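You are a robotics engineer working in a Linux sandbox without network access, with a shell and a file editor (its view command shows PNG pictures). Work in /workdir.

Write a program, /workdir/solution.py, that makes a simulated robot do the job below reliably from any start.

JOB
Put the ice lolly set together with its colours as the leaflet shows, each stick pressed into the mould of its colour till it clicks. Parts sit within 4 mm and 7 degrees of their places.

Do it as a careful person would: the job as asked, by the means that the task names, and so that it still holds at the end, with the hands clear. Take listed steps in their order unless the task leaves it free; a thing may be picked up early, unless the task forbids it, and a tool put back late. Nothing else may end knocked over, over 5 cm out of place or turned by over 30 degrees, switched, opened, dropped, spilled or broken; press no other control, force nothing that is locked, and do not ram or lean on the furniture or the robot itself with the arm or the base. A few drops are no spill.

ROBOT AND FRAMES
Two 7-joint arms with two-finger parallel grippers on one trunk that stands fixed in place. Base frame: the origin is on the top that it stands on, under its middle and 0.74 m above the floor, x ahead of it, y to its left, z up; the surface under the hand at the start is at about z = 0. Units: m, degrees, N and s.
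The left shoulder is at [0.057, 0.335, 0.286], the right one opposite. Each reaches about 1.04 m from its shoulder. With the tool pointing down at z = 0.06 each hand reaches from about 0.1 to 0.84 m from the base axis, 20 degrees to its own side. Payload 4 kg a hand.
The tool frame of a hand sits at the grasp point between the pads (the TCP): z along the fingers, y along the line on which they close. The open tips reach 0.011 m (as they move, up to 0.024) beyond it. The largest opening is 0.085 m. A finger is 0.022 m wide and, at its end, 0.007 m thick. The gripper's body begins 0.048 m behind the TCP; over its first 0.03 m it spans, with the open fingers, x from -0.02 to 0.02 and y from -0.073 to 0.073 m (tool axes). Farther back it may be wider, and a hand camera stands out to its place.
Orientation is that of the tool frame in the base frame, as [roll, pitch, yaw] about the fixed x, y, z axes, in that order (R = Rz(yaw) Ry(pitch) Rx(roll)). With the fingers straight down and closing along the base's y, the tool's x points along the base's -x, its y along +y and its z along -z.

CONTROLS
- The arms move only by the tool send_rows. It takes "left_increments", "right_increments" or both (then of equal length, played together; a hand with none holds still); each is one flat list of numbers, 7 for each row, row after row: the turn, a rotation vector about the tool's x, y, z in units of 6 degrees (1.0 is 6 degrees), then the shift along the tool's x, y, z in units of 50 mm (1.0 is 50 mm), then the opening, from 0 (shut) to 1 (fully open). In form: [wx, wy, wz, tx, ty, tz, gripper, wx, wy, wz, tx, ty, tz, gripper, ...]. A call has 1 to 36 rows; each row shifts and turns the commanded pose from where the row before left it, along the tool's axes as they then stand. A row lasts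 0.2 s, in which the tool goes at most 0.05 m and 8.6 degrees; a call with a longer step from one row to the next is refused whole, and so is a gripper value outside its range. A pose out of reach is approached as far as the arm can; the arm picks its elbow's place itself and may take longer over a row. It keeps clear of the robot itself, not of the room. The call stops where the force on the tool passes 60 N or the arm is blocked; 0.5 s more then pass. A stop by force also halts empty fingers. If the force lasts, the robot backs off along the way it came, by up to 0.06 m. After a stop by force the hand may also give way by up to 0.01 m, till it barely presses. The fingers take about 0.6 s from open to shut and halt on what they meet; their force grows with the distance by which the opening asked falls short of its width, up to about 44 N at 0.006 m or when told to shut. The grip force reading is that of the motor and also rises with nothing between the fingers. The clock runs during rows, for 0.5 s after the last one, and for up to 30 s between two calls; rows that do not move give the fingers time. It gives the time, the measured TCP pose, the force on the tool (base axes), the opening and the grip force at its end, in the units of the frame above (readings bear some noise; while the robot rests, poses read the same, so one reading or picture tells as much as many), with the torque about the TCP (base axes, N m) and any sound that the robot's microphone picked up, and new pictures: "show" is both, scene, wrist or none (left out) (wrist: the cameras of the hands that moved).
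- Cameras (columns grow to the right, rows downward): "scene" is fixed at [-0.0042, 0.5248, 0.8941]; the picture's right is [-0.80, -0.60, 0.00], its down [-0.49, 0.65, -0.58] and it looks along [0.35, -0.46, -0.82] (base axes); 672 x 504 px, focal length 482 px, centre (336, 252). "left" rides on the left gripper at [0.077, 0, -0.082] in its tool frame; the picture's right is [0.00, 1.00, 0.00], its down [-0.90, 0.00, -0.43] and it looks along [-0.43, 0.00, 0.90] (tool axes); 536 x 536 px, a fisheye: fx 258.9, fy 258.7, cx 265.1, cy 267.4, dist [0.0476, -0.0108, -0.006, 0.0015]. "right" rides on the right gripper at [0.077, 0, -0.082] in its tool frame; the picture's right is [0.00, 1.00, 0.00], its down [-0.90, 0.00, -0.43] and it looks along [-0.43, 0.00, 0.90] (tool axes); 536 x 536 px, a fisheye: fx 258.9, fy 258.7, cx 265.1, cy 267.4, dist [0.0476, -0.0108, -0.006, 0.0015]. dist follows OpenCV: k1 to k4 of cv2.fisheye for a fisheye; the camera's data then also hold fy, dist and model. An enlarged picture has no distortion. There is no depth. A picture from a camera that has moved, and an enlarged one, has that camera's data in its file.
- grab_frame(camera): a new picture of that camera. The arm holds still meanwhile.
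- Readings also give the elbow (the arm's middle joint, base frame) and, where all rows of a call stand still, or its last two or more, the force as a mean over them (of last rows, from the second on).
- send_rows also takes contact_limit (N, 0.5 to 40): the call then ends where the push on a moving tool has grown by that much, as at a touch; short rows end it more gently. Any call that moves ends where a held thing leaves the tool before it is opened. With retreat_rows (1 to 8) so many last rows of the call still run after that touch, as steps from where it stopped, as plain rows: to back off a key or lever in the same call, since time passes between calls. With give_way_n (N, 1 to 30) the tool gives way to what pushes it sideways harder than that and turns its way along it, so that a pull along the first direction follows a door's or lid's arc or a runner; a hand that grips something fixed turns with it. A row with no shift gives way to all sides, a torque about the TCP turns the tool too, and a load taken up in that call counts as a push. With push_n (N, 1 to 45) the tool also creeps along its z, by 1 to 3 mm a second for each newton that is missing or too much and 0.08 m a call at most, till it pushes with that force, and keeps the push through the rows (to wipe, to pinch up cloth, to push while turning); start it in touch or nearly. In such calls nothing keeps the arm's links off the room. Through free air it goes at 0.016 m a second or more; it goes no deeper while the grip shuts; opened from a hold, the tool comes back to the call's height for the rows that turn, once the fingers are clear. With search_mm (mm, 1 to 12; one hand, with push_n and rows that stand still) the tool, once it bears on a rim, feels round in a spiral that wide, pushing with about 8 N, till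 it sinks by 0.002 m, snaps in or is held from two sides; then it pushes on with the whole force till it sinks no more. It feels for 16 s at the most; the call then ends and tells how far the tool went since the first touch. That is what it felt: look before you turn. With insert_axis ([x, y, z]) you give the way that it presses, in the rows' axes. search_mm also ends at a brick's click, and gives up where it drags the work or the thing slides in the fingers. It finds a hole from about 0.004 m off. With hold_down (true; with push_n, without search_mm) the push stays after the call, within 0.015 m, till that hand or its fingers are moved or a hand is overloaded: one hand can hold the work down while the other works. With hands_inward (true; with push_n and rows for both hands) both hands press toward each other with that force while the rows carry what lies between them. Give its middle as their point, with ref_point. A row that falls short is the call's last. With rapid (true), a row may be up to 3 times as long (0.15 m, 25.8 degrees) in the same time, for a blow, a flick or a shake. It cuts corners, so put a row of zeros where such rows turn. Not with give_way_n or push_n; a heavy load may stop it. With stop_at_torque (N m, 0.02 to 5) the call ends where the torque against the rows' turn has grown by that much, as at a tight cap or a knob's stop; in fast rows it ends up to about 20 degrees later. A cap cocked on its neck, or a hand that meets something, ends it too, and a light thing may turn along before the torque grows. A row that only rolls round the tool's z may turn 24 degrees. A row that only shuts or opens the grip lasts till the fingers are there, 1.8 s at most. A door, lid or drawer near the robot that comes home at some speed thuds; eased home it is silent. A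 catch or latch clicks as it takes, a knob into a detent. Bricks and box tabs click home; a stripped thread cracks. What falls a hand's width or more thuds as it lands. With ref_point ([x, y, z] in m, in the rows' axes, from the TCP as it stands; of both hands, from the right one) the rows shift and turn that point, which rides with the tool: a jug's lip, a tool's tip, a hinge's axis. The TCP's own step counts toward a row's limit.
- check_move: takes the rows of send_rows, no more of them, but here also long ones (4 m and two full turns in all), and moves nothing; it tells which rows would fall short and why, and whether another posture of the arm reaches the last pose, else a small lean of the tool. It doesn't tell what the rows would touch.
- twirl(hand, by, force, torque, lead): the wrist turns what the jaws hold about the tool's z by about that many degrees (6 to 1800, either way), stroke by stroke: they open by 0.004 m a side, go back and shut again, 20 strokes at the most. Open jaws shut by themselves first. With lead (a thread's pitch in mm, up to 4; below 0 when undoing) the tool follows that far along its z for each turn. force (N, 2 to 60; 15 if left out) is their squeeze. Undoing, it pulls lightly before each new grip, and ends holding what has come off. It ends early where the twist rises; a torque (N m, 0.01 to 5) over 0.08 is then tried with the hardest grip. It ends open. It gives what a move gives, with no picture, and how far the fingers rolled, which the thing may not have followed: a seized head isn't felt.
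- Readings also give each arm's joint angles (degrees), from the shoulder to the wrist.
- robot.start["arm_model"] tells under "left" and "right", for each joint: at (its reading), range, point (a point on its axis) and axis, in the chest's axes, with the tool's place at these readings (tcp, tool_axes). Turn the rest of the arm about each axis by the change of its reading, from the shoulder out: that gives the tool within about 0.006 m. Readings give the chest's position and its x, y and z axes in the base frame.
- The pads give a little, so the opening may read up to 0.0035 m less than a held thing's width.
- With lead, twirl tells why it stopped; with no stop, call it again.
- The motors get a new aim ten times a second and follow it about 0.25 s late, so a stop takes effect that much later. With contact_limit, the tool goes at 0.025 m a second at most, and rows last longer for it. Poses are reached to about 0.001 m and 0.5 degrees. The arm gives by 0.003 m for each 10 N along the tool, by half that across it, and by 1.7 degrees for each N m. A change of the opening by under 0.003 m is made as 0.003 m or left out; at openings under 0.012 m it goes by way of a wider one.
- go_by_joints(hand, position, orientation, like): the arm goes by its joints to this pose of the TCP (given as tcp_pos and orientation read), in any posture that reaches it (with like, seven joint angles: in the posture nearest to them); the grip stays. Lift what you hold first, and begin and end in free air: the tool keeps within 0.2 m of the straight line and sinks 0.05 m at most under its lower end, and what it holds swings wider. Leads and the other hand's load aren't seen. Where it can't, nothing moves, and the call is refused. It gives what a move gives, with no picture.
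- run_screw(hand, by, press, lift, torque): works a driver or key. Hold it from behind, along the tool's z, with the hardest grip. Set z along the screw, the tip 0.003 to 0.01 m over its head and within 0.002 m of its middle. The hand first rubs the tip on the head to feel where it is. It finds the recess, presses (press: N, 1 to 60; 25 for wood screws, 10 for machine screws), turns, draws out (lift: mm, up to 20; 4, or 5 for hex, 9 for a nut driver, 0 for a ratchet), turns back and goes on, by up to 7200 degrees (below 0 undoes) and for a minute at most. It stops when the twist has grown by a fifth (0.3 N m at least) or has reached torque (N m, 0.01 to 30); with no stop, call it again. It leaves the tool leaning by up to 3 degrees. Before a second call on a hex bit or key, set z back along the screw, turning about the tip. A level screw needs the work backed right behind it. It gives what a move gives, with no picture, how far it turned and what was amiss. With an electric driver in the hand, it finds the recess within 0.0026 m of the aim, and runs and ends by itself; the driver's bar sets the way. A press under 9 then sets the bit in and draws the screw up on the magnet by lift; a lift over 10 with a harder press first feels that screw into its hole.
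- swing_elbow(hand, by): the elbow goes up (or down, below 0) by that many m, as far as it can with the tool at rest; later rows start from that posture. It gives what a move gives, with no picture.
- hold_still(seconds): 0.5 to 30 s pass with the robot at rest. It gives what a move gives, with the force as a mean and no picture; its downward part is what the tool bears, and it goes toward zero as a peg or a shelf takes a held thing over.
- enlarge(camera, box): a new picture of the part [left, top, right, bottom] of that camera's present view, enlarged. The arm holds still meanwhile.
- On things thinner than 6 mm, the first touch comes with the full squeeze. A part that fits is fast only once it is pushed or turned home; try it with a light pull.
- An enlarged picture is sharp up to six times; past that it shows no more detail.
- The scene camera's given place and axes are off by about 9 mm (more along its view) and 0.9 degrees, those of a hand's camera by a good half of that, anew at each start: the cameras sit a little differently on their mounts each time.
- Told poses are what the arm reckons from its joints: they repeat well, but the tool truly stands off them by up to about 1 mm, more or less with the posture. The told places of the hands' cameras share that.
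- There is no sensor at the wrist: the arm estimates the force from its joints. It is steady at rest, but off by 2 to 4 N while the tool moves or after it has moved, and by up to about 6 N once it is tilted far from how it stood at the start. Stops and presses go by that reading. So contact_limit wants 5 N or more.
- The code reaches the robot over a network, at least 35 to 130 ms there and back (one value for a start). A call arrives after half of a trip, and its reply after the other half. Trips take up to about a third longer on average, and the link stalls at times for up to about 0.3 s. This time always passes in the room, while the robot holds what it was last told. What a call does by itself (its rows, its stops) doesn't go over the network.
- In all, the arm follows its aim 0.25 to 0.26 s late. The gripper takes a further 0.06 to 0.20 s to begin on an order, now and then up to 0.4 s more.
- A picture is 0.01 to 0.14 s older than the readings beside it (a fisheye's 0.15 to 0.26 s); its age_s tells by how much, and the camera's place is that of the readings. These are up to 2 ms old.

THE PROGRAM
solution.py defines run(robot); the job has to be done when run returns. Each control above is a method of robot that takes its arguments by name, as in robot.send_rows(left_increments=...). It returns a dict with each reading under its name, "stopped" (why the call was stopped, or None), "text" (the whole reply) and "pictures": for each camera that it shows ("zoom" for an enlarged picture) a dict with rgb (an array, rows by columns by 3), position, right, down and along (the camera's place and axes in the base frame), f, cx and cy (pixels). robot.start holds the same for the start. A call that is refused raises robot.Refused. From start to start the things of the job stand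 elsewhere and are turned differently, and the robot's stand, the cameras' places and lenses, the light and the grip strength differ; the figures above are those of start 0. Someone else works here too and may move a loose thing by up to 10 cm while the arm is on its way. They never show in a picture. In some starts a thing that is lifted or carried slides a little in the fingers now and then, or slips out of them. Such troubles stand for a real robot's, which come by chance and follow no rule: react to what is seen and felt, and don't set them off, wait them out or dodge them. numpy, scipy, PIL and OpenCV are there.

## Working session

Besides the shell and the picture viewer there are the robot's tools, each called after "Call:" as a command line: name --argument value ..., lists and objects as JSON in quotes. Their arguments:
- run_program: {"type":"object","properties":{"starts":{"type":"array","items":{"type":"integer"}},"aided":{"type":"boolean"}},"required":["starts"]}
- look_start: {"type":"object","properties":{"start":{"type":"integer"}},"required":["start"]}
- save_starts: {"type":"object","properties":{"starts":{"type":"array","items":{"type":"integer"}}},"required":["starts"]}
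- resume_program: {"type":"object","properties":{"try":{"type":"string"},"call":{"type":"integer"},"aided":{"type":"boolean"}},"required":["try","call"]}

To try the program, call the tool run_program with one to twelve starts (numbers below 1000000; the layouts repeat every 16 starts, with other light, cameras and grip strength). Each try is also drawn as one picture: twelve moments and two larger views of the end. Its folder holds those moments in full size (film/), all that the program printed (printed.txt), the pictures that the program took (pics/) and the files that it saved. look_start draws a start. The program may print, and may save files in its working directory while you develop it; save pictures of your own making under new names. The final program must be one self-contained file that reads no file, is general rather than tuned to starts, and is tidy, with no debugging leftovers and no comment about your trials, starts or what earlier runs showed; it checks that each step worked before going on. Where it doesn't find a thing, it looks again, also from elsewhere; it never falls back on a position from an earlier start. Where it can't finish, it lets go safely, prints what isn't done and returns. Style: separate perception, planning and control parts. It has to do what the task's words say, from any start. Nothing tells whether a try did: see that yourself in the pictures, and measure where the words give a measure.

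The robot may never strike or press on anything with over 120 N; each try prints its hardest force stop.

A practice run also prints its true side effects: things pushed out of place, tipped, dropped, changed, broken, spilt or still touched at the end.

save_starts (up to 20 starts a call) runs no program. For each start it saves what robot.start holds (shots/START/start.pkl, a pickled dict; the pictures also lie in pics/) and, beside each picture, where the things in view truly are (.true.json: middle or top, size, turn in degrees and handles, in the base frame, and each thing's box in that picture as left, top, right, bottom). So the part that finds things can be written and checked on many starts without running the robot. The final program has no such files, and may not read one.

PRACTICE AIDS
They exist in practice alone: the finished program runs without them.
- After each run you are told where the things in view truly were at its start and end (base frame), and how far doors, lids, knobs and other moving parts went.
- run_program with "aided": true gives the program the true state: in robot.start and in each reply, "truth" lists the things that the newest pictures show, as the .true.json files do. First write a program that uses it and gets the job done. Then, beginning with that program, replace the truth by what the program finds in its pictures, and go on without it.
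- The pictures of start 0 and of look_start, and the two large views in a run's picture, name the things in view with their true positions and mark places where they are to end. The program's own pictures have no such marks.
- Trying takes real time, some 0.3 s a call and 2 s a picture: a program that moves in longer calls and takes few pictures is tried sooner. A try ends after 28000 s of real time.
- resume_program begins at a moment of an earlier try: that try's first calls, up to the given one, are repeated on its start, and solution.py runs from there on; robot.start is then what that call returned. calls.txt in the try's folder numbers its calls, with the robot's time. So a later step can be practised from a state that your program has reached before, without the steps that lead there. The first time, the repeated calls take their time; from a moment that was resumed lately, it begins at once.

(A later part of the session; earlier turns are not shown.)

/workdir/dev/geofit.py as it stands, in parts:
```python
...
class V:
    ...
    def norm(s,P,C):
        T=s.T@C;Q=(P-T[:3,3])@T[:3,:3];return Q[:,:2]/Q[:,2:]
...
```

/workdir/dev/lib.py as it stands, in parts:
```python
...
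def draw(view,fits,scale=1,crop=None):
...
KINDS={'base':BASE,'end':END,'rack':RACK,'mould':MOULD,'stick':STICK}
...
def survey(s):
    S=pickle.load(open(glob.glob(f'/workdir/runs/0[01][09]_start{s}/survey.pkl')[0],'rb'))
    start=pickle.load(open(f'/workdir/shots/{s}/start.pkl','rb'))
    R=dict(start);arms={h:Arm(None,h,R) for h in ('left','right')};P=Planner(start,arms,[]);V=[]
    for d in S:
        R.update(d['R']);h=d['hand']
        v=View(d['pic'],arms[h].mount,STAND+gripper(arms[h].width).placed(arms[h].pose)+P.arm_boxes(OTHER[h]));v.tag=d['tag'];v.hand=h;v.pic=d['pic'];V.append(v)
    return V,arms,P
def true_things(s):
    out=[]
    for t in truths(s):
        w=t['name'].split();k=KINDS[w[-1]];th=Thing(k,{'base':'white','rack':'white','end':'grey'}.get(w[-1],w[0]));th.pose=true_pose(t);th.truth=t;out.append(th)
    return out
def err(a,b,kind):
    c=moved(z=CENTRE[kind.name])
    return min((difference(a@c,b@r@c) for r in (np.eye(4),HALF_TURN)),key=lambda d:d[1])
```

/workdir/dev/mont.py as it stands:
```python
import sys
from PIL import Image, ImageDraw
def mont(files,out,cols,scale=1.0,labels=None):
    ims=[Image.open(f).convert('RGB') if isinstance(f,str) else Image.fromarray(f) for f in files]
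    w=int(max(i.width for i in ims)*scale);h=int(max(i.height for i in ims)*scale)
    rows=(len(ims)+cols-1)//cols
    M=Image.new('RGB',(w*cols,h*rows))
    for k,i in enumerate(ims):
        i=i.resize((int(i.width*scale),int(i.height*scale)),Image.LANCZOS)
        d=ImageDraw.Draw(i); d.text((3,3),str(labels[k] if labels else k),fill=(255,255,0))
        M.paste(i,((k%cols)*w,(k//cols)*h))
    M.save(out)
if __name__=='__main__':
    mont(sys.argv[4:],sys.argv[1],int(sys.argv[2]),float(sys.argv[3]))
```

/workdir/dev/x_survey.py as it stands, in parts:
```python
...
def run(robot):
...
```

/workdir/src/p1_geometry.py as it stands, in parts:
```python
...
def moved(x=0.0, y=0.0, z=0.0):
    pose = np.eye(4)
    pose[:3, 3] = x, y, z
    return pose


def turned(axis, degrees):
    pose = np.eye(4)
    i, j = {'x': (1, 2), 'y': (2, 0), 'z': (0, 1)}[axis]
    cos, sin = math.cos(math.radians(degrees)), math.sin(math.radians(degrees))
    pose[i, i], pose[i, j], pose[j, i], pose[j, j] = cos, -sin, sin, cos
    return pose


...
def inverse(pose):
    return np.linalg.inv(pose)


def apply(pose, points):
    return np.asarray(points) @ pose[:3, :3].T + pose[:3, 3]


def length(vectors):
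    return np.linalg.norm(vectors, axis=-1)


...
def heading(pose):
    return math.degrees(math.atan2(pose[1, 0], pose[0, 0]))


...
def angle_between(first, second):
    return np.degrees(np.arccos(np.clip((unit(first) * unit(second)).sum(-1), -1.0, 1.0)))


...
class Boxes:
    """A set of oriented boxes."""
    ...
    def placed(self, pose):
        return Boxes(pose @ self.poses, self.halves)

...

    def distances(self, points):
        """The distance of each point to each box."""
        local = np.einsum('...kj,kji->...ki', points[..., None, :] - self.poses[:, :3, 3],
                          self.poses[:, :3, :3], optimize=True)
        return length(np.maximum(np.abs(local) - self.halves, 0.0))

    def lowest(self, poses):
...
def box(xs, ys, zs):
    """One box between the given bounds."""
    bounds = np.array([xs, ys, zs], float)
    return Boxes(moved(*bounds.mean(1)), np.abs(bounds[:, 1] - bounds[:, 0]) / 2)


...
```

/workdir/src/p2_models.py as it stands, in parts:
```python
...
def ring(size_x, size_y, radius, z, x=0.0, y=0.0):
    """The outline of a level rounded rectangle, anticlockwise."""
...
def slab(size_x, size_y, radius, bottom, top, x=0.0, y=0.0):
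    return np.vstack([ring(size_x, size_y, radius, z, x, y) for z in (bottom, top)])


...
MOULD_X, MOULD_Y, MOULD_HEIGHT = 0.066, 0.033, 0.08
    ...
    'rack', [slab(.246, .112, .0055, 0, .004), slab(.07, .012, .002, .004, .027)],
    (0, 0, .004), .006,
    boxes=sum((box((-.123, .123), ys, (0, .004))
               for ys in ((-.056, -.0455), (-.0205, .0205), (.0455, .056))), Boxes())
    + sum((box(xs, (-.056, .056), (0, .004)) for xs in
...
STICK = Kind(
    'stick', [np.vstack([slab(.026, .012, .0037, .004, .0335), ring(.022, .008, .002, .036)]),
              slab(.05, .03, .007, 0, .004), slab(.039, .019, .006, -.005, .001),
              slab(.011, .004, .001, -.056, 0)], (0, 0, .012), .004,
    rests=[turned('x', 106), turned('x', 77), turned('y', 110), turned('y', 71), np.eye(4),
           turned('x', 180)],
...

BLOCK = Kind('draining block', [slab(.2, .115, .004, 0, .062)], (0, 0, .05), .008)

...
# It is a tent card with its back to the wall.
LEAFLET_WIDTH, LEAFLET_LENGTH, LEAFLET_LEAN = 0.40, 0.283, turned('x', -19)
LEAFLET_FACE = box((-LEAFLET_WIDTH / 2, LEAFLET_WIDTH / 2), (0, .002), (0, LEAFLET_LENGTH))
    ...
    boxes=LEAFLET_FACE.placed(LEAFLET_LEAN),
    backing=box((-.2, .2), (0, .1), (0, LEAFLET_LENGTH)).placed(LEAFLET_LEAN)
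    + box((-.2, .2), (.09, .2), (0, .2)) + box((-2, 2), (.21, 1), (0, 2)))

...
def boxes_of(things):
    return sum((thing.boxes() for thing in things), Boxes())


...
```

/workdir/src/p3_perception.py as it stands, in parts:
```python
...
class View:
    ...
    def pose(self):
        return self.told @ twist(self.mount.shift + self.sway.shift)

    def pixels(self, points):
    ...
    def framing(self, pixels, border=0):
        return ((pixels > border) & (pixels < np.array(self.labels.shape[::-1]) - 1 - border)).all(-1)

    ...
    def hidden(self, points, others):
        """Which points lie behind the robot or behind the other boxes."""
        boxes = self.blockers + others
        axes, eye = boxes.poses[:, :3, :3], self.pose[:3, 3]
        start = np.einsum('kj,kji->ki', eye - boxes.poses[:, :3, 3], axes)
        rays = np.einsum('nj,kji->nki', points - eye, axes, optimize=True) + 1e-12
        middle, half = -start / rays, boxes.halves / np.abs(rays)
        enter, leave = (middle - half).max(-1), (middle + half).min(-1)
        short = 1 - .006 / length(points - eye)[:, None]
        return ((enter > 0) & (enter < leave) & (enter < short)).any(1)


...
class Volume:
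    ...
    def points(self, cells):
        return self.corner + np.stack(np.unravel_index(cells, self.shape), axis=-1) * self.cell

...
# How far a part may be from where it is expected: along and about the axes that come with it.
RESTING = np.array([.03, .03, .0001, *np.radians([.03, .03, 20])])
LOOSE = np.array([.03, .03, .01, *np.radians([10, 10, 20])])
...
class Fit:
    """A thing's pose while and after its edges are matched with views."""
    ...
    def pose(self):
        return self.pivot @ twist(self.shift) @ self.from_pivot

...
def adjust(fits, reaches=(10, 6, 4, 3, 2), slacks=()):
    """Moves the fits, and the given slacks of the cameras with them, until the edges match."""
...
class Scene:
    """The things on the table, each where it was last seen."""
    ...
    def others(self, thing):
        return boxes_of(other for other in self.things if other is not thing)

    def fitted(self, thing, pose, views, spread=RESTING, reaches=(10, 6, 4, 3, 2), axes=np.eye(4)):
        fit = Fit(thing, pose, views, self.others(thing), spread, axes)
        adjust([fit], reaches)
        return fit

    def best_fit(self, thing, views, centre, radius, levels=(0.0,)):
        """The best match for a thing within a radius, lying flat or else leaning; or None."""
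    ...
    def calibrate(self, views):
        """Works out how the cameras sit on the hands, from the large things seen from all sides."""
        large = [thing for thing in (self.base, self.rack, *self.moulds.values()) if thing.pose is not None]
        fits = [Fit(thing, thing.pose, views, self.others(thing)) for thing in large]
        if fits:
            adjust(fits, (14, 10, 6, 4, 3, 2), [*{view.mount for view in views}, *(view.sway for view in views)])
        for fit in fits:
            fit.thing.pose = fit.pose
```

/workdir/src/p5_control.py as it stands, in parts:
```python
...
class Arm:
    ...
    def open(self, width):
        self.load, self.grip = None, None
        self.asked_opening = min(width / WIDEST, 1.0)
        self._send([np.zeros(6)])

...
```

View /workdir/view/a.png

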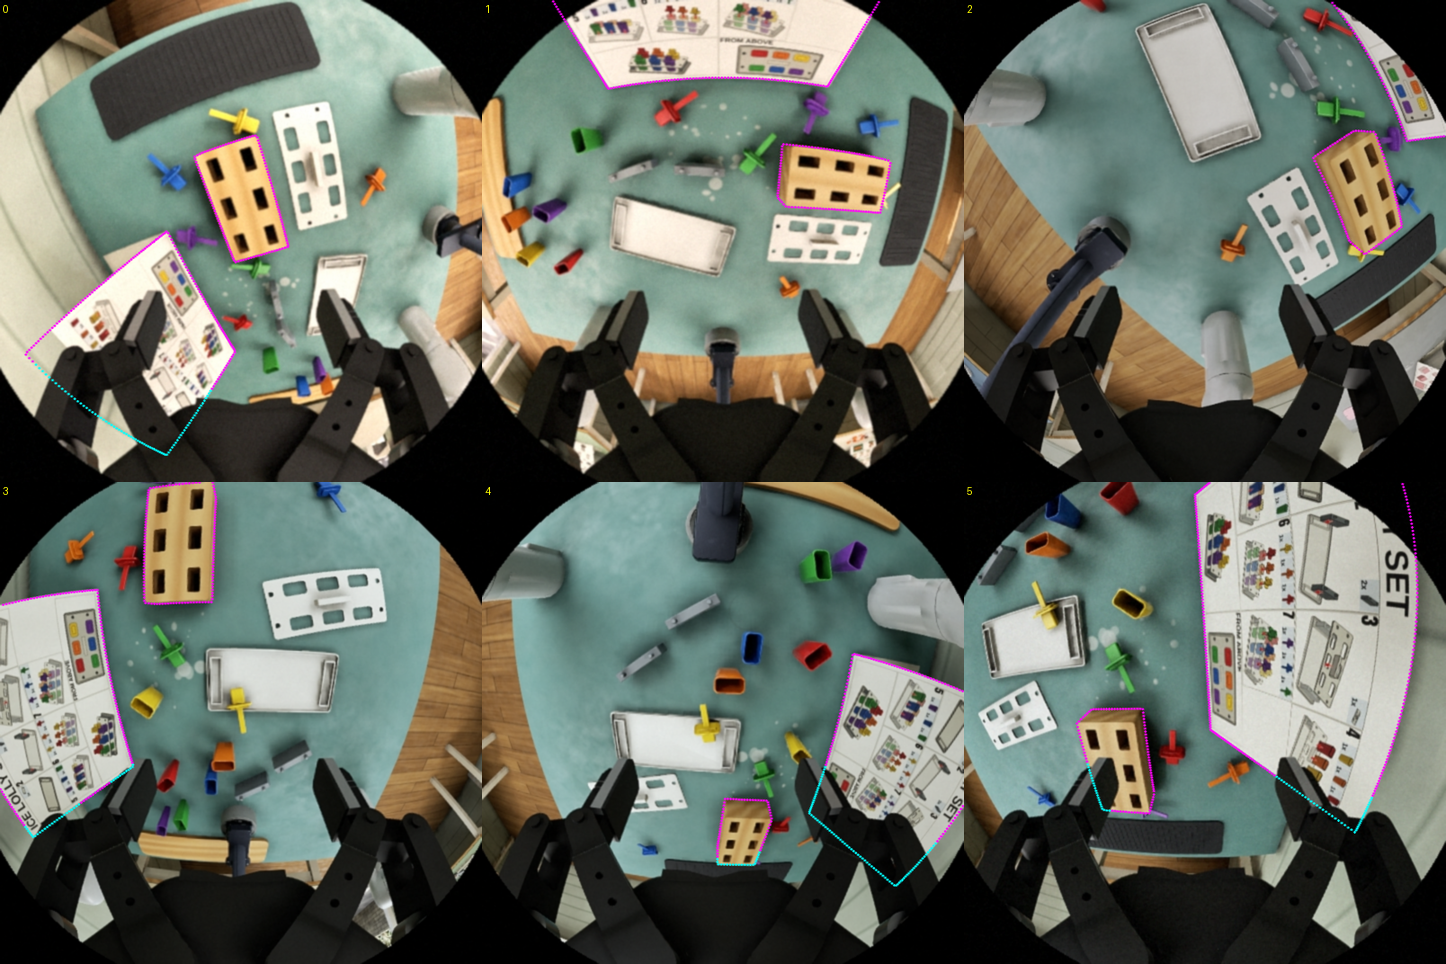

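```bash
cd /workdir; python - <<'E'
import re
p='src/p2_models.py';s=open(p).read()
s=s.replace("slab(.2, .115, .004, 0, .062)","slab(.212, .108, .002, 0, .06)")
s=s.replace("0.40, 0.283, turned('x', -19)","0.42, 0.30, turned('x', -29.5)")
open(p,'w').write(s)
E
cat > /tmp/t8.py <<'E'
import sys; sys.path.insert(0,'/workdir/dev')
from lib import *
np.set_printoptions(precision=3,suppress=True,linewidth=200)
cal=pickle.load(open('/tmp/cal.pkl','rb'))
ims=[]
for s,ii in ((0,(2,7)),(6,(3,7)),(8,(2,7)),(13,(2,7))):
    V,arms,P=survey(s);S=Scene()
    V=[V[i] for i in (0,1,2,3,4,5,8,9,10,11,12,15)]
    m,sw,ps=cal[s]
    for a,x in zip(arms.values(),m):a.mount.shift=x
    for v,x in zip(V,sw):v.sway.shift=x
    for t,p in zip(S.things,ps):t.pose=p
    F=[S.fitted(t,t.pose,V,reaches=(20,14,10,6,4,3,2)) for t in (S.leaflet,S.block)]
    print(s,[round(f.quality,2) for f in F],F[0].pose[:2,3],heading(F[0].pose))
    for i in ii:
        im=draw(V[i],F)
        for y,c in ((.15,(255,0,0)),(.2,(255,255,0)),(.25,(0,0,255))):
            for q in V[i].pixels(apply(F[0].pose,np.array([[x,y,0] for x in np.arange(-.7,.7,.02)]))): cv2.circle(im,(int(q[0]),int(q[1])),1,c,-1)
        ims.append(im)
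mont(ims,'view/a.png',4,.8)
E
python /tmp/t8.py
```

```text
0 [np.float64(0.88), np.float64(0.97)] [0.644 0.027] -88.18142219933361
6 [np.float64(0.77), np.float64(0.98)] [0.382 0.288] 3.6917204928872085
8 [np.float64(0.87), np.float64(0.96)] [ 0.647 -0.222] -88.8522272448708
13 [np.float64(0.91), np.float64(0.92)] [0.622 0.071] -90.02606592692413
```

View /workdir/view/a.png

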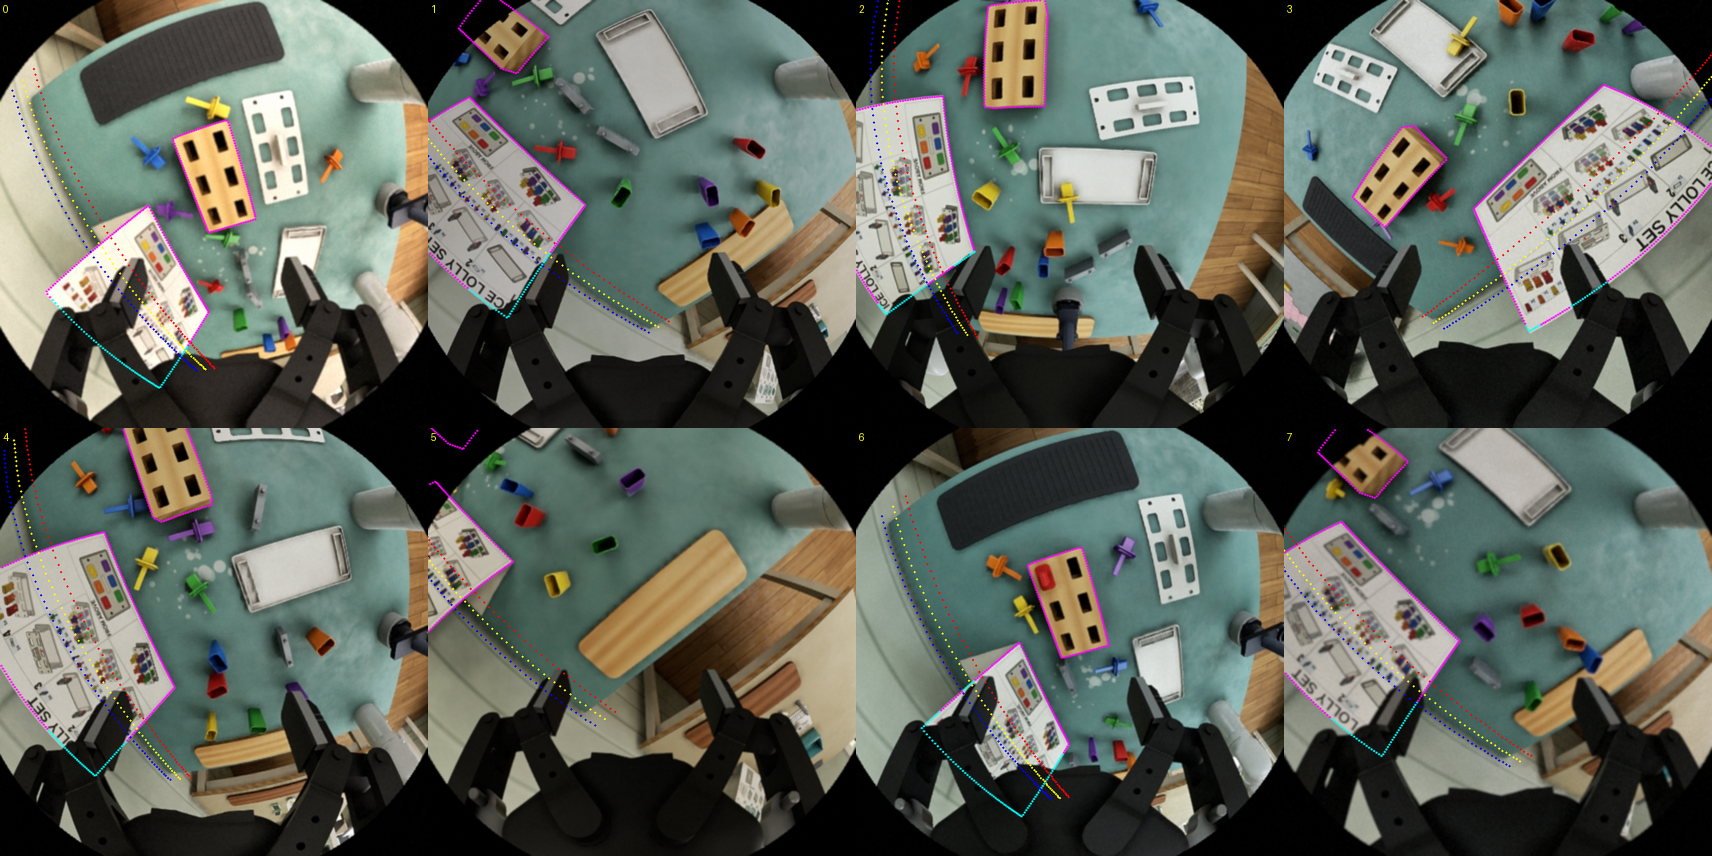

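```bash
cd /workdir; python - <<'E'
p='src/p2_models.py';s=open(p).read()
s=s.replace("""    (0, 0, .004), .006,
    boxes=sum(""","""    (0, 0, .004), .006,
    rims=[ring(.045, .025, .0056, .004, x, y) for x in (-MOULD_X, 0, MOULD_X) for y in (-MOULD_Y, MOULD_Y)],
    boxes=sum(""")
s=s.replace("""    backing=box((-.2, .2), (0, .1), (0, LEAFLET_LENGTH)).placed(LEAFLET_LEAN)
    + box((-.2, .2), (.09, .2), (0, .2)) + box((-2, 2), (.21, 1), (0, 2)))""","""    backing=box((-.2, .2), (0, .07), (0, LEAFLET_LENGTH)).placed(LEAFLET_LEAN)
    + box((-.2, .2), (.08, .17), (0, .14)) + box((-2, 2), (.21, 1), (0, 2)))""")
open(p,'w').write(s)
p='src/p3_perception.py';s=open(p).read()
s=s.replace("""RESTING = np.array([.03, .03, .0001, *np.radians([.03, .03, 20])])""","""RESTING = np.array([.03, .03, .0005, *np.radians([.1, .1, 20])])""")
s=s.replace("""large = [thing for thing in (self.base, self.rack, *self.moulds.values()) if thing.pose is not None]""","""large = [thing for thing in (self.base, self.rack, self.block) if thing.pose is not None]""")
open(p,'w').write(s)
E
cat > /tmp/t10.py <<'E'
import sys; sys.path.insert(0,'/workdir/dev')
from lib import *
np.set_printoptions(precision=2,suppress=True,linewidth=200)
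out={};ims=[]
ss=[int(a) for a in sys.argv[1:]]
for s in ss:
    V,arms,P=survey(s);T=true_things(s);t0=time.time();S=Scene()
    V=[V[i] for i in (0,1,2,3,4,5,8,9,10,11,12,15)]
    c=np.array([.35,0,0]);o=[]
    for th in (S.leaflet,S.block,S.rack,S.base,None,S.leaflet,S.block,S.rack,S.base,*S.parts[2:]):
        if th is None: S.calibrate(V);o=[];continue
        f=S.best_fit(th,V,c,.8,(0,.006) if th.kind is STICK else (0,))
        if f is None: o.append(th.name+' none');continue
        th.pose=f.pose;e=(0,0)
        if th.kind.name in KINDS: e=min((err(f.pose,t.pose,th.kind) for t in T if t.kind is th.kind and t.colour==th.colour),default=(9,0))
        o.append('%s%s %.0f'%(th.name[0],th.name.split()[-1][0],100*f.quality)+(' E%.0f/%.0f'%(1e3*e[0],e[1]) if e[0]>.004 or e[1]>6 else '')+('L' if f.spread is LOOSE else ''))
    print(s,round(time.time()-t0),' | '.join(o),flush=True)
    pickle.dump(([a.mount.shift for a in arms.values()],[v.sway.shift for v in V],[t.pose for t in S.things]),open(f'/tmp/cal{s}.pkl','wb'))
E
export OMP_NUM_THREADS=1 OPENBLAS_NUM_THREADS=1; python /tmp/t10.py 0 1 2 3 4 5 6 7 > /tmp/o1 & python /tmp/t10.py 8 9 10 11 12 13 14 15 > /tmp/o2; wait; cat /tmp/o1 /tmp/o2
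```

```text
Still running in the background as job /tmp/bash_jobs.1000/c9229ce3e5bf (pid 2404).
```

```bash
cd /workdir; cat /tmp/o1 /tmp/o2; ps aux | grep t10 | head; cat /tmp/bash_jobs.1000/c9229ce3e5bf/stderr | tail
```

```text
0 92 ll 94 | db 97 | rr 99 | bb 94 | rm 82L | om 89 E5/2L | ym 86 E6/2L | gm 85 E4/2L | bm 89L | pm 79 E6/2L | rs 91 | os 96L | ys 76 | gs 82 | bs 84 | ps 95 | fe 83 | se 83
1 104 ll 96 | db 96 | rr 100 | bb 87 | rm 91 | om 94 | ym 87L | gm 85L | bm 94L | pm 88L | rs 94 | os 91 | ys 97 | gs 91L | bs 90 | ps 88 | fe 81 | se 60 E367/55L
2 102 ll 89 | db 86 | rr 98 | bb 94 | rm 87 | om 91 E4/2L | ym 91 | gm 85 | bm 95 | pm 85 | rs 95 | os 95L | ys 92 | gs 83 | bs 86 | ps 99 | fe 81 | se 69
3 94 ll 96 | db 98 | rr 99 | bb 91 | rm 74 E6/3L | om 89 E4/2L | ym 88 | gm 81 E6/2L | bm 75 E4/1L | pm 73 E9/3L | rs 91 E5/4L | os 92 | ys 93L | gs 89 E5/8L | bs 88 E7/2L | ps 86 E3/7L | fe 62 | se 63
4 80 ll 69 | db 87 | rr 99 | bb 92 | rm 83 | om 87 | ym 75 | gm 81L | bm 79L | pm 81L | rs 84 | os 97 | ys 96 | gs 87 | bs 89 | ps 84L | fe 74 | se 71
5 73 ll 94 | db 82 | rr 100 | bb 86 | rm 82L | om 79 | ym 91 | gm 53 E24/85L | bm 80L | pm 84 | rs 85 | os 93 | ys 94 | gs 90L | bs 96 | ps 97 | fe 84 | se 80
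6 71 ll 96 | db 98 | rr 100 | bb 86 | rm 88L | om 94L | ym 92 | gm 78 | bm 86L | pm 79 | rs 92 | os 96 | ys 94 | gs 88 | bs 94 | ps 11 E783/127L | fe 68 E789/104 | se 72 E6/3L
7 69 ll 92 | db 97 | rr 100 | bb 85 | rm 84 E5/1L | om 92L | ym 92L | gm 89L | bm 82L | pm 80 E4/0L | rs 88 E2/9L | os 97 | ys 96 | gs 82 | bs 91L | ps 81L | fe 75 | se 74
8 103 ll 92 | db 98 | rr 99 | bb 86 | rm 88 | om 91 | ym 92 | gm 83 | bm 88 | pm 80 | rs 97L | os 92 | ys 95 | gs 90 | bs 85 | ps 78 E2/9L | fe 88 | se 77
9 103 ll 91 | db 98 | rr 99 | bb 92 | rm 82 | om 88 E5/2L | ym 93 | gm 79 | bm 78 | pm 90 E5/2L | rs 91 | os 97 | ys 96 | gs 91 | bs 90 | ps 75 | fe 87 | se 77
10 103 ll 93 | db 96 | rr 100 | bb 88 | rm 82 E6/2L | om 85L | ym 80 | gm 81 | bm 80 | pm 76 | rs 88 | os 92 | ys 98 | gs 90 | bs 93 | ps 96 | fe 74 | se 69
11 102 ll 94 | db 98 | rr 99 | bb 84 | rm 83 E4/2L | om 89 | ym 90 E4/1L | gm 84 E5/1L | bm 83 | pm 85 | rs 96 | os 92 | ys 96 | gs 91 | bs 89L | ps 84L | fe 86 | se 79 E808/14L
12 74 ll 91 | db 96 | rr 99 | bb 89 | rm 86L | om 91 E5/2L | ym 86 | gm 91L | bm 88 | pm 84L | rs 78L | os 95 | ys 98 | gs 90 E5/4L | bs 92 | ps 85 | fe 71 | se 66 E8/21L
13 73 ll 95 | db 93 | rr 100 | bb 87 | rm 76 | om 86 | ym 79 | gm 77 | bm 75 E5/3L | pm 75L | rs 51 E599/68L | os 97 | ys 94 | gs 88 | bs 81L | ps 81 | fe 79 | se 70
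14 69 ll 89 | db 98 | rr 100 | bb 87 | rm 86 | om 80 | ym 89 | gm 82 | bm 85 | pm 82 | rs 94 | os 95 | ys 98 | gs 90L | bs 85L | ps 87 | fe 74 | se 68
15 74 ll 90 | db 93 | rr 99 | bb 88 | rm 85 E5/3L | om 86 E6/2L | ym 89 | gm 84 E4/2L | bm 83 | pm 77 | rs 93L | os 91 | ys 89 | gs 97 | bs 85 | ps 95L | fe 77 | se 69
agent     2433  0.0  0.0   4320  2640 ?        S    18:09   0:00 grep t10
```

```bash
cd /workdir; cat > /tmp/t11.py <<'E'
import sys; sys.path.insert(0,'/workdir/dev')
from lib import *
np.set_printoptions(precision=3,suppress=True,linewidth=200)
def load(s):
    V,arms,P=survey(s);S=Scene()
    V=[V[i] for i in (0,1,2,3,4,5,8,9,10,11,12,15)]
    m,sw,ps=pickle.load(open(f'/tmp/cal{s}.pkl','rb'))
    for a,x in zip(arms.values(),m):a.mount.shift=x
    for v,x in zip(V,sw):v.sway.shift=x
    for t,p in zip(S.things,ps):t.pose=p
    return V,S,arms,P
def crops(V,S,th,pose,n=3):
    c=apply(pose,th.kind.core);f=Fit(th,pose,V,S.others(th));o=[]
    W=[v for v in V if v.framing(v.pixels(c),30) and not v.hidden(c[None],Boxes())[0] and angle_between(c-v.pose[:3,3],v.pose[:3,2])<60]
    for v in sorted(W,key=lambda v:length(v.pose[:3,3]-c))[:n]:
        q=v.pixels(c);im=np.pad(draw(v,[f],2),((120,120),(120,120),(0,0)));x,y=(q*2).astype(int)+120
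        o.append(im[y-110:y+110,x-110:x+110])
    return o+[np.zeros((220,220,3),np.uint8)]*(n-len(o))
if __name__=='__main__':
    ims=[]
    for s,name in ((1,'second end'),(5,'green mould'),(6,'first end'),(11,'second end'),(12,'second end'),(13,'red stick'),(3,'purple mould')):
        V,S,arms,P=load(s);th=[t for t in S.things if t.name==name][0]
        T=[t for t in true_things(s) if t.kind is th.kind and t.colour==th.colour]
        t=max(T,key=lambda t:min([length(t.pose[:3,3]-o.pose[:3,3]) for o in S.things if o.kind is th.kind and o.colour==th.colour and o is not th]+[9]))
        print(s,name,th.pose[:3,3],t.truth['centre'],t.truth['tilt'])
        ims+=crops(V,S,th,th.pose)+crops(V,S,th,t.pose)
    mont(ims,'view/a.png',6,1)
E
python /tmp/t11.py; cat > /tmp/p.py <<'E'
import sys;sys.path.insert(0,'/tmp')
from t11 import *
import cProfile,pstats
V,S,arms,P=load(0)
cProfile.run("for th in (S.base,S.moulds['red'],S.sticks['red'],S.ends[0]): S.best_fit(th,V,np.array([.35,0,0]),.8,(0,.006) if th.kind is STICK else (0,))",'/tmp/prof')
pstats.Stats('/tmp/prof').sort_stats('cumtime').print_stats(22)
E
python /tmp/p.py | cut -c1-150 | tail -30
```

```text
1 second end [ 0.155 -0.052 -0.018] [0.315, 0.374, 0.028] 0
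5 green mould [0.461 0.564 0.019] [0.465, 0.588, 0.04] 0
6 first end [0.742 0.517 0.045] [0.142, -0.027, 0.028] 0
11 second end [ 0.809 -0.559  0.006] [0.342, 0.362, 0.028] 0
12 second end [ 0.131  0.097 -0.001] [0.149, 0.094, 0.028] 0
13 red stick [0.446 0.319 0.059] [0.499, -0.277, 0.052] 0
3 purple mould [ 0.399  0.426 -0.008] [0.399, 0.42, 0.04] 0
         6781088 function calls (6779862 primitive calls) in 19.314 seconds

   Ordered by: cumulative time
   List reduced from 271 to 22 due to restriction <22>

   ncalls  tottime  percall  cumtime  percall filename:lineno(function)
        1    0.000    0.000   19.314   19.314 {built-in method builtins.exec}
        1    0.000    0.000   19.314   19.314 <string>:1(<module>)
        4    0.002    0.000   19.313    4.828 /workdir/src/p3_perception.py:341(best_fit)
        4    0.204    0.051   14.931    3.733 /workdir/src/p3_perception.py:157(guesses)
     3464    1.305    0.000   13.770    0.004 /workdir/src/p3_perception.py:144(__getitem__)
     2772    0.554    0.000    6.957    0.003 /workdir/src/p3_perception.py:99(evidence)
     2846    0.563    0.000    5.606    0.002 /workdir/src/p1_geometry.py:113(distances)
    33672    0.608    0.000    5.163    0.000 /workdir/src/p3_perception.py:81(labels_at)
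       34    0.000    0.000    4.246    0.125 /workdir/src/p3_perception.py:336(fitted)
       34    0.035    0.001    4.235    0.125 /workdir/src/p3_perception.py:294(adjust)
    11354    4.221    0.000    4.221    0.000 {built-in method numpy._core._multiarray_umath.c_einsum}
     2064    0.090    0.000    4.174    0.002 /workdir/src/p3_perception.py:262(match)
    39286    1.208    0.000    4.070    0.000 /workdir/src/p3_perception.py:68(pixels)
   120415    0.094    0.000    2.550    0.000 /workdir/src/p1_geometry.py:60(length)
   209849    2.276    0.000    2.276    0.000 {method 'reduce' of 'numpy.ufunc' objects}
     2064    0.183    0.000    1.558    0.001 /workdir/src/p3_perception.py:189(outline)
    85053    0.178    0.000    1.150    0.000 /workdir/src/p3_perception.py:64(pose)
     1775    0.903    0.001    1.131    0.001 /workdir/src/p3_perception.py:223(edge_offsets)
    87151    0.219    0.000    0.996    0.000 /workdir/src/p1_geometry.py:36(twist)
    35736    0.351    0.000    0.858    0.000 /workdir/src/p3_perception.py:78(framing)
```

View /workdir/view/a.png

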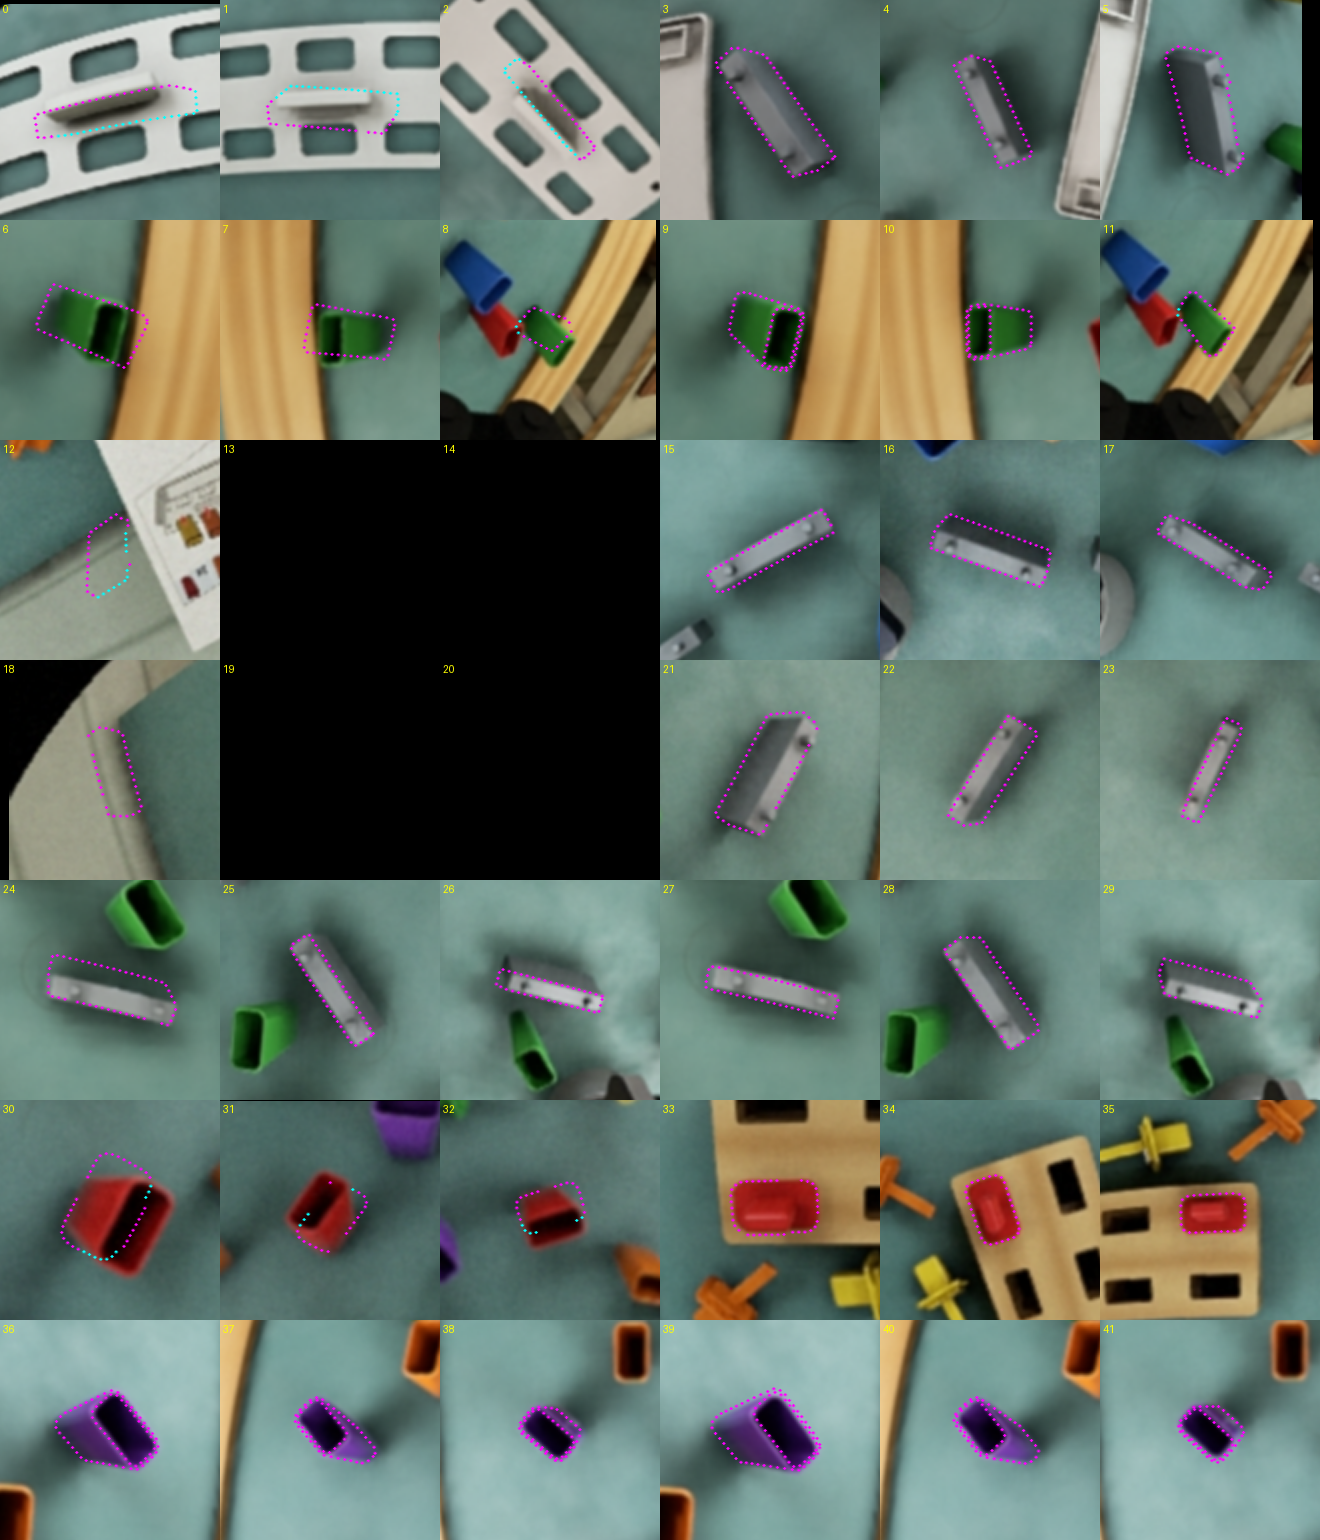

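```bash
cd /workdir; python - <<'E'
p='src/p1_geometry.py';s=open(p).read()
s=s.replace("""    return np.linalg.norm(vectors, axis=-1)""","""    return np.sqrt(np.einsum('...i,...i', vectors, vectors))""")
s=s.replace("""        local = np.einsum('...kj,kji->...ki', points[..., None, :] - self.poses[:, :3, 3],
                          self.poses[:, :3, :3], optimize=True)
        return length(np.maximum(np.abs(local) - self.halves, 0.0))
""","""        return length(np.maximum(np.abs(self.local(points)) - self.halves, 0.0))
""")
s=s.replace("""    def distances(self, points):""","""    def local(self, points):
        \"\"\"Each point in the axes of each box.\"\"\"
        axes = self.poses[:, :3, :3]
        turned_points = points @ axes.transpose(1, 0, 2).reshape(3, -1)
        return (turned_points.reshape(*points.shape[:-1], len(axes), 3)
                - np.einsum('kj,kji->ki', self.poses[:, :3, 3], axes))

    def distances(self, points):""")
open(p,'w').write(s)
p='src/p3_perception.py';s=open(p).read()
s=s.replace("""        axes, eye = boxes.poses[:, :3, :3], self.pose[:3, 3]
        start = np.einsum('kj,kji->ki', eye - boxes.poses[:, :3, 3], axes)
        rays = np.einsum('nj,kji->nki', points - eye, axes, optimize=True) + 1e-12
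""","""        eye = self.pose[:3, 3]
        start = boxes.local(eye)
        rays = boxes.local(points) - start + 1e-12
""")
open(p,'w').write(s)
E
cat > /tmp/t12.py <<'E'
import sys;sys.path.insert(0,'/tmp')
from t11 import *
D={}
for s in range(0,16,2):
    V,S,arms,P=load(s);T=true_things(s);o=[]
    for t in T:
        others=boxes_of([x for x in T if x is not t]+[S.leaflet,S.block])
        f=Fit(t,t.pose,V,others,LOOSE);adjust([f],(4,3,2,2))
        D.setdefault(t.kind.name,[]).append([*(f.shift[:3]*1e3),*np.degrees(f.shift[3:]),f.quality])
    print(s,np.mean(D['mould'][-6:],0).round(1),[ (a.mount.shift*[1e3,1e3,1e3,57,57,57]).round(1) for a in arms.values()])
for k,v in D.items(): print(k,np.mean(v,0).round(2),np.std(v,0).round(2))
E
python /tmp/t12.py
```

```text
0 [-0.1  2.  -3.7  0.9 -0.3  0.6  0.8] [array([ 2. , -1.2,  1.7,  0.1,  0.1,  0.5]), array([-0.5, -5.8, -3.7, -0.1, -0.2,  0.5])]
2 [-1.4  1.  -1.5  0.5 -0.5  0.6  0.9] [array([-0.2,  3.3, -9.7,  0.9, -0.4, -0.3]), array([-0.2, -2.2,  0.8, -0.1,  0.2, -0.2])]
4 [-0.2 -1.6 -2.8  0.8  0.8 -0.3  0.8] [array([ 4.2, -5.4, -2.3,  0.2,  0.1, -0. ]), array([ 2.1,  0.2,  9.8, -0.5, -0.1, -0.1])]
6 [-0.2 -0.6 -3.5  0.7  0.4  0.2  0.9] [array([ 4.1,  3.9,  1.1,  0.3, -0.1, -0. ]), array([ 2.5,  0.6,  1.5, -0.6,  0.2,  0.1])]
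8 [ 0.9  0.2 -0.6  0.1 -0.3 -0.4  0.9] [array([  3.2,   3. , -13.3,  -0.1,   0.1,   0.3]), array([ 3.5, -4.6,  8.9,  0.1,  0. ,  0. ])]
10 [ 1.8 -0.7 -1.2  1.  -0.2  0.1  0.8] [array([-1.4,  6.3,  8.9,  0.3, -0.1,  0.2]), array([ 0.6,  0.7,  4.5, -0. ,  0.2, -0.2])]
12 [-1.5  0.8 -2.8  0.4  0.6  0.6  0.9] [array([ 0.8,  0.7, -7.2,  0.2, -0.1, -0.3]), array([ 0.1, -1. ,  1.4, -0.1, -0. , -0.2])]
14 [-1.9  0.4 -2.2  0.5  0.1  0.7  0.9] [array([ 0.8, -2.5, -0.9,  0.1,  0.3,  0.2]), array([ 3.6, -2.4,  5.5, -0.3,  0. , -0. ])]
base [-0.41 -0.25 -0.5   0.14 -0.38  0.16  0.94] [1.27 1.16 1.15 0.5  0.42 0.39 0.02]
end [-0.69  0.02 -2.49  0.19 -0.06  0.1   0.73] [1.31 0.98 1.78 1.36 1.01 0.41 0.08]
rack [ 0.42 -0.32 -0.87  0.25  0.04  0.23  0.99] [0.67 0.98 1.04 0.18 0.34 0.17 0.  ]
mould [-0.33  0.19 -2.31  0.62  0.08  0.26  0.86] [1.34 1.37 1.39 0.54 0.64 1.03 0.06]
stick [ 0.19  0.05 -1.93 -0.18  1.52 -0.18  0.9 ] [0.87 1.03 1.26 2.49 1.76 1.18 0.07]
```

```bash
cd /workdir; cat > /tmp/t13.py <<'E'
import sys;sys.path.insert(0,'/tmp')
from t11 import *
ims=[]
for s in range(16):
    T=true_things(s);ps=pickle.load(open(f'/tmp/cal{s}.pkl','rb'))[2]
    for t in T:
        if t.kind is STICK and abs(t.truth['tilt']-106)>3: print(s,t.name,t.truth['tilt'],(inverse(ps[1])@t.pose)[:3,3],round(heading(inverse(ps[1])@t.pose)))
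def rect(v,pose,xs,ys,res):
    X,Y=np.meshgrid(np.arange(*xs,res),np.arange(*ys,res)[::-1]);p=apply(pose,np.stack([X,Y,0*X],-1))
    return np.clip(cv2.remap(v.image,v.pixels(p).astype(np.float32),None,cv2.INTER_CUBIC),0,255).astype(np.uint8)
for s in (0,13):
    V,S,arms,P=load(s)
    im=rect(V[2],S.block.pose@moved(z=.06),(-.12,.12),(-.07,.07),.0005)
    for x in range(40,480,40): im[::6,x]=255
    for y in range(20,280,40): im[y,::6]=255
    ims.append(im)
for s,i in ((0,3),(6,3),(8,3),(13,8)):
    V,S,arms,P=load(s)
    im=rect(V[i],S.leaflet.pose@LEAFLET_LEAN@turned('x',90),(-.02,.22),(-.02,.12),.0005)
    for x in range(40,480,40): im[::6,x]=0
    for y in range(40,280,40): im[y,::6]=0
    ims.append(im)
mont(ims,'view/a.png',2,1)
E
python /tmp/t13.py
```

```text
2 purple stick 0 [-0.001  0.029  0.061] 180
4 green stick 0 [ 0.072 -0.029  0.062] 180
5 green stick 11 [0.062 0.067 0.06 ] 179
5 purple stick 0 [0.001 0.028 0.062] -180
8 red stick 95 [-0.174 -0.088  0.014] -42
13 red stick 0 [-0.073 -0.03   0.061] 180
15 green stick 0 [ 0.07  -0.03   0.062] 180
```

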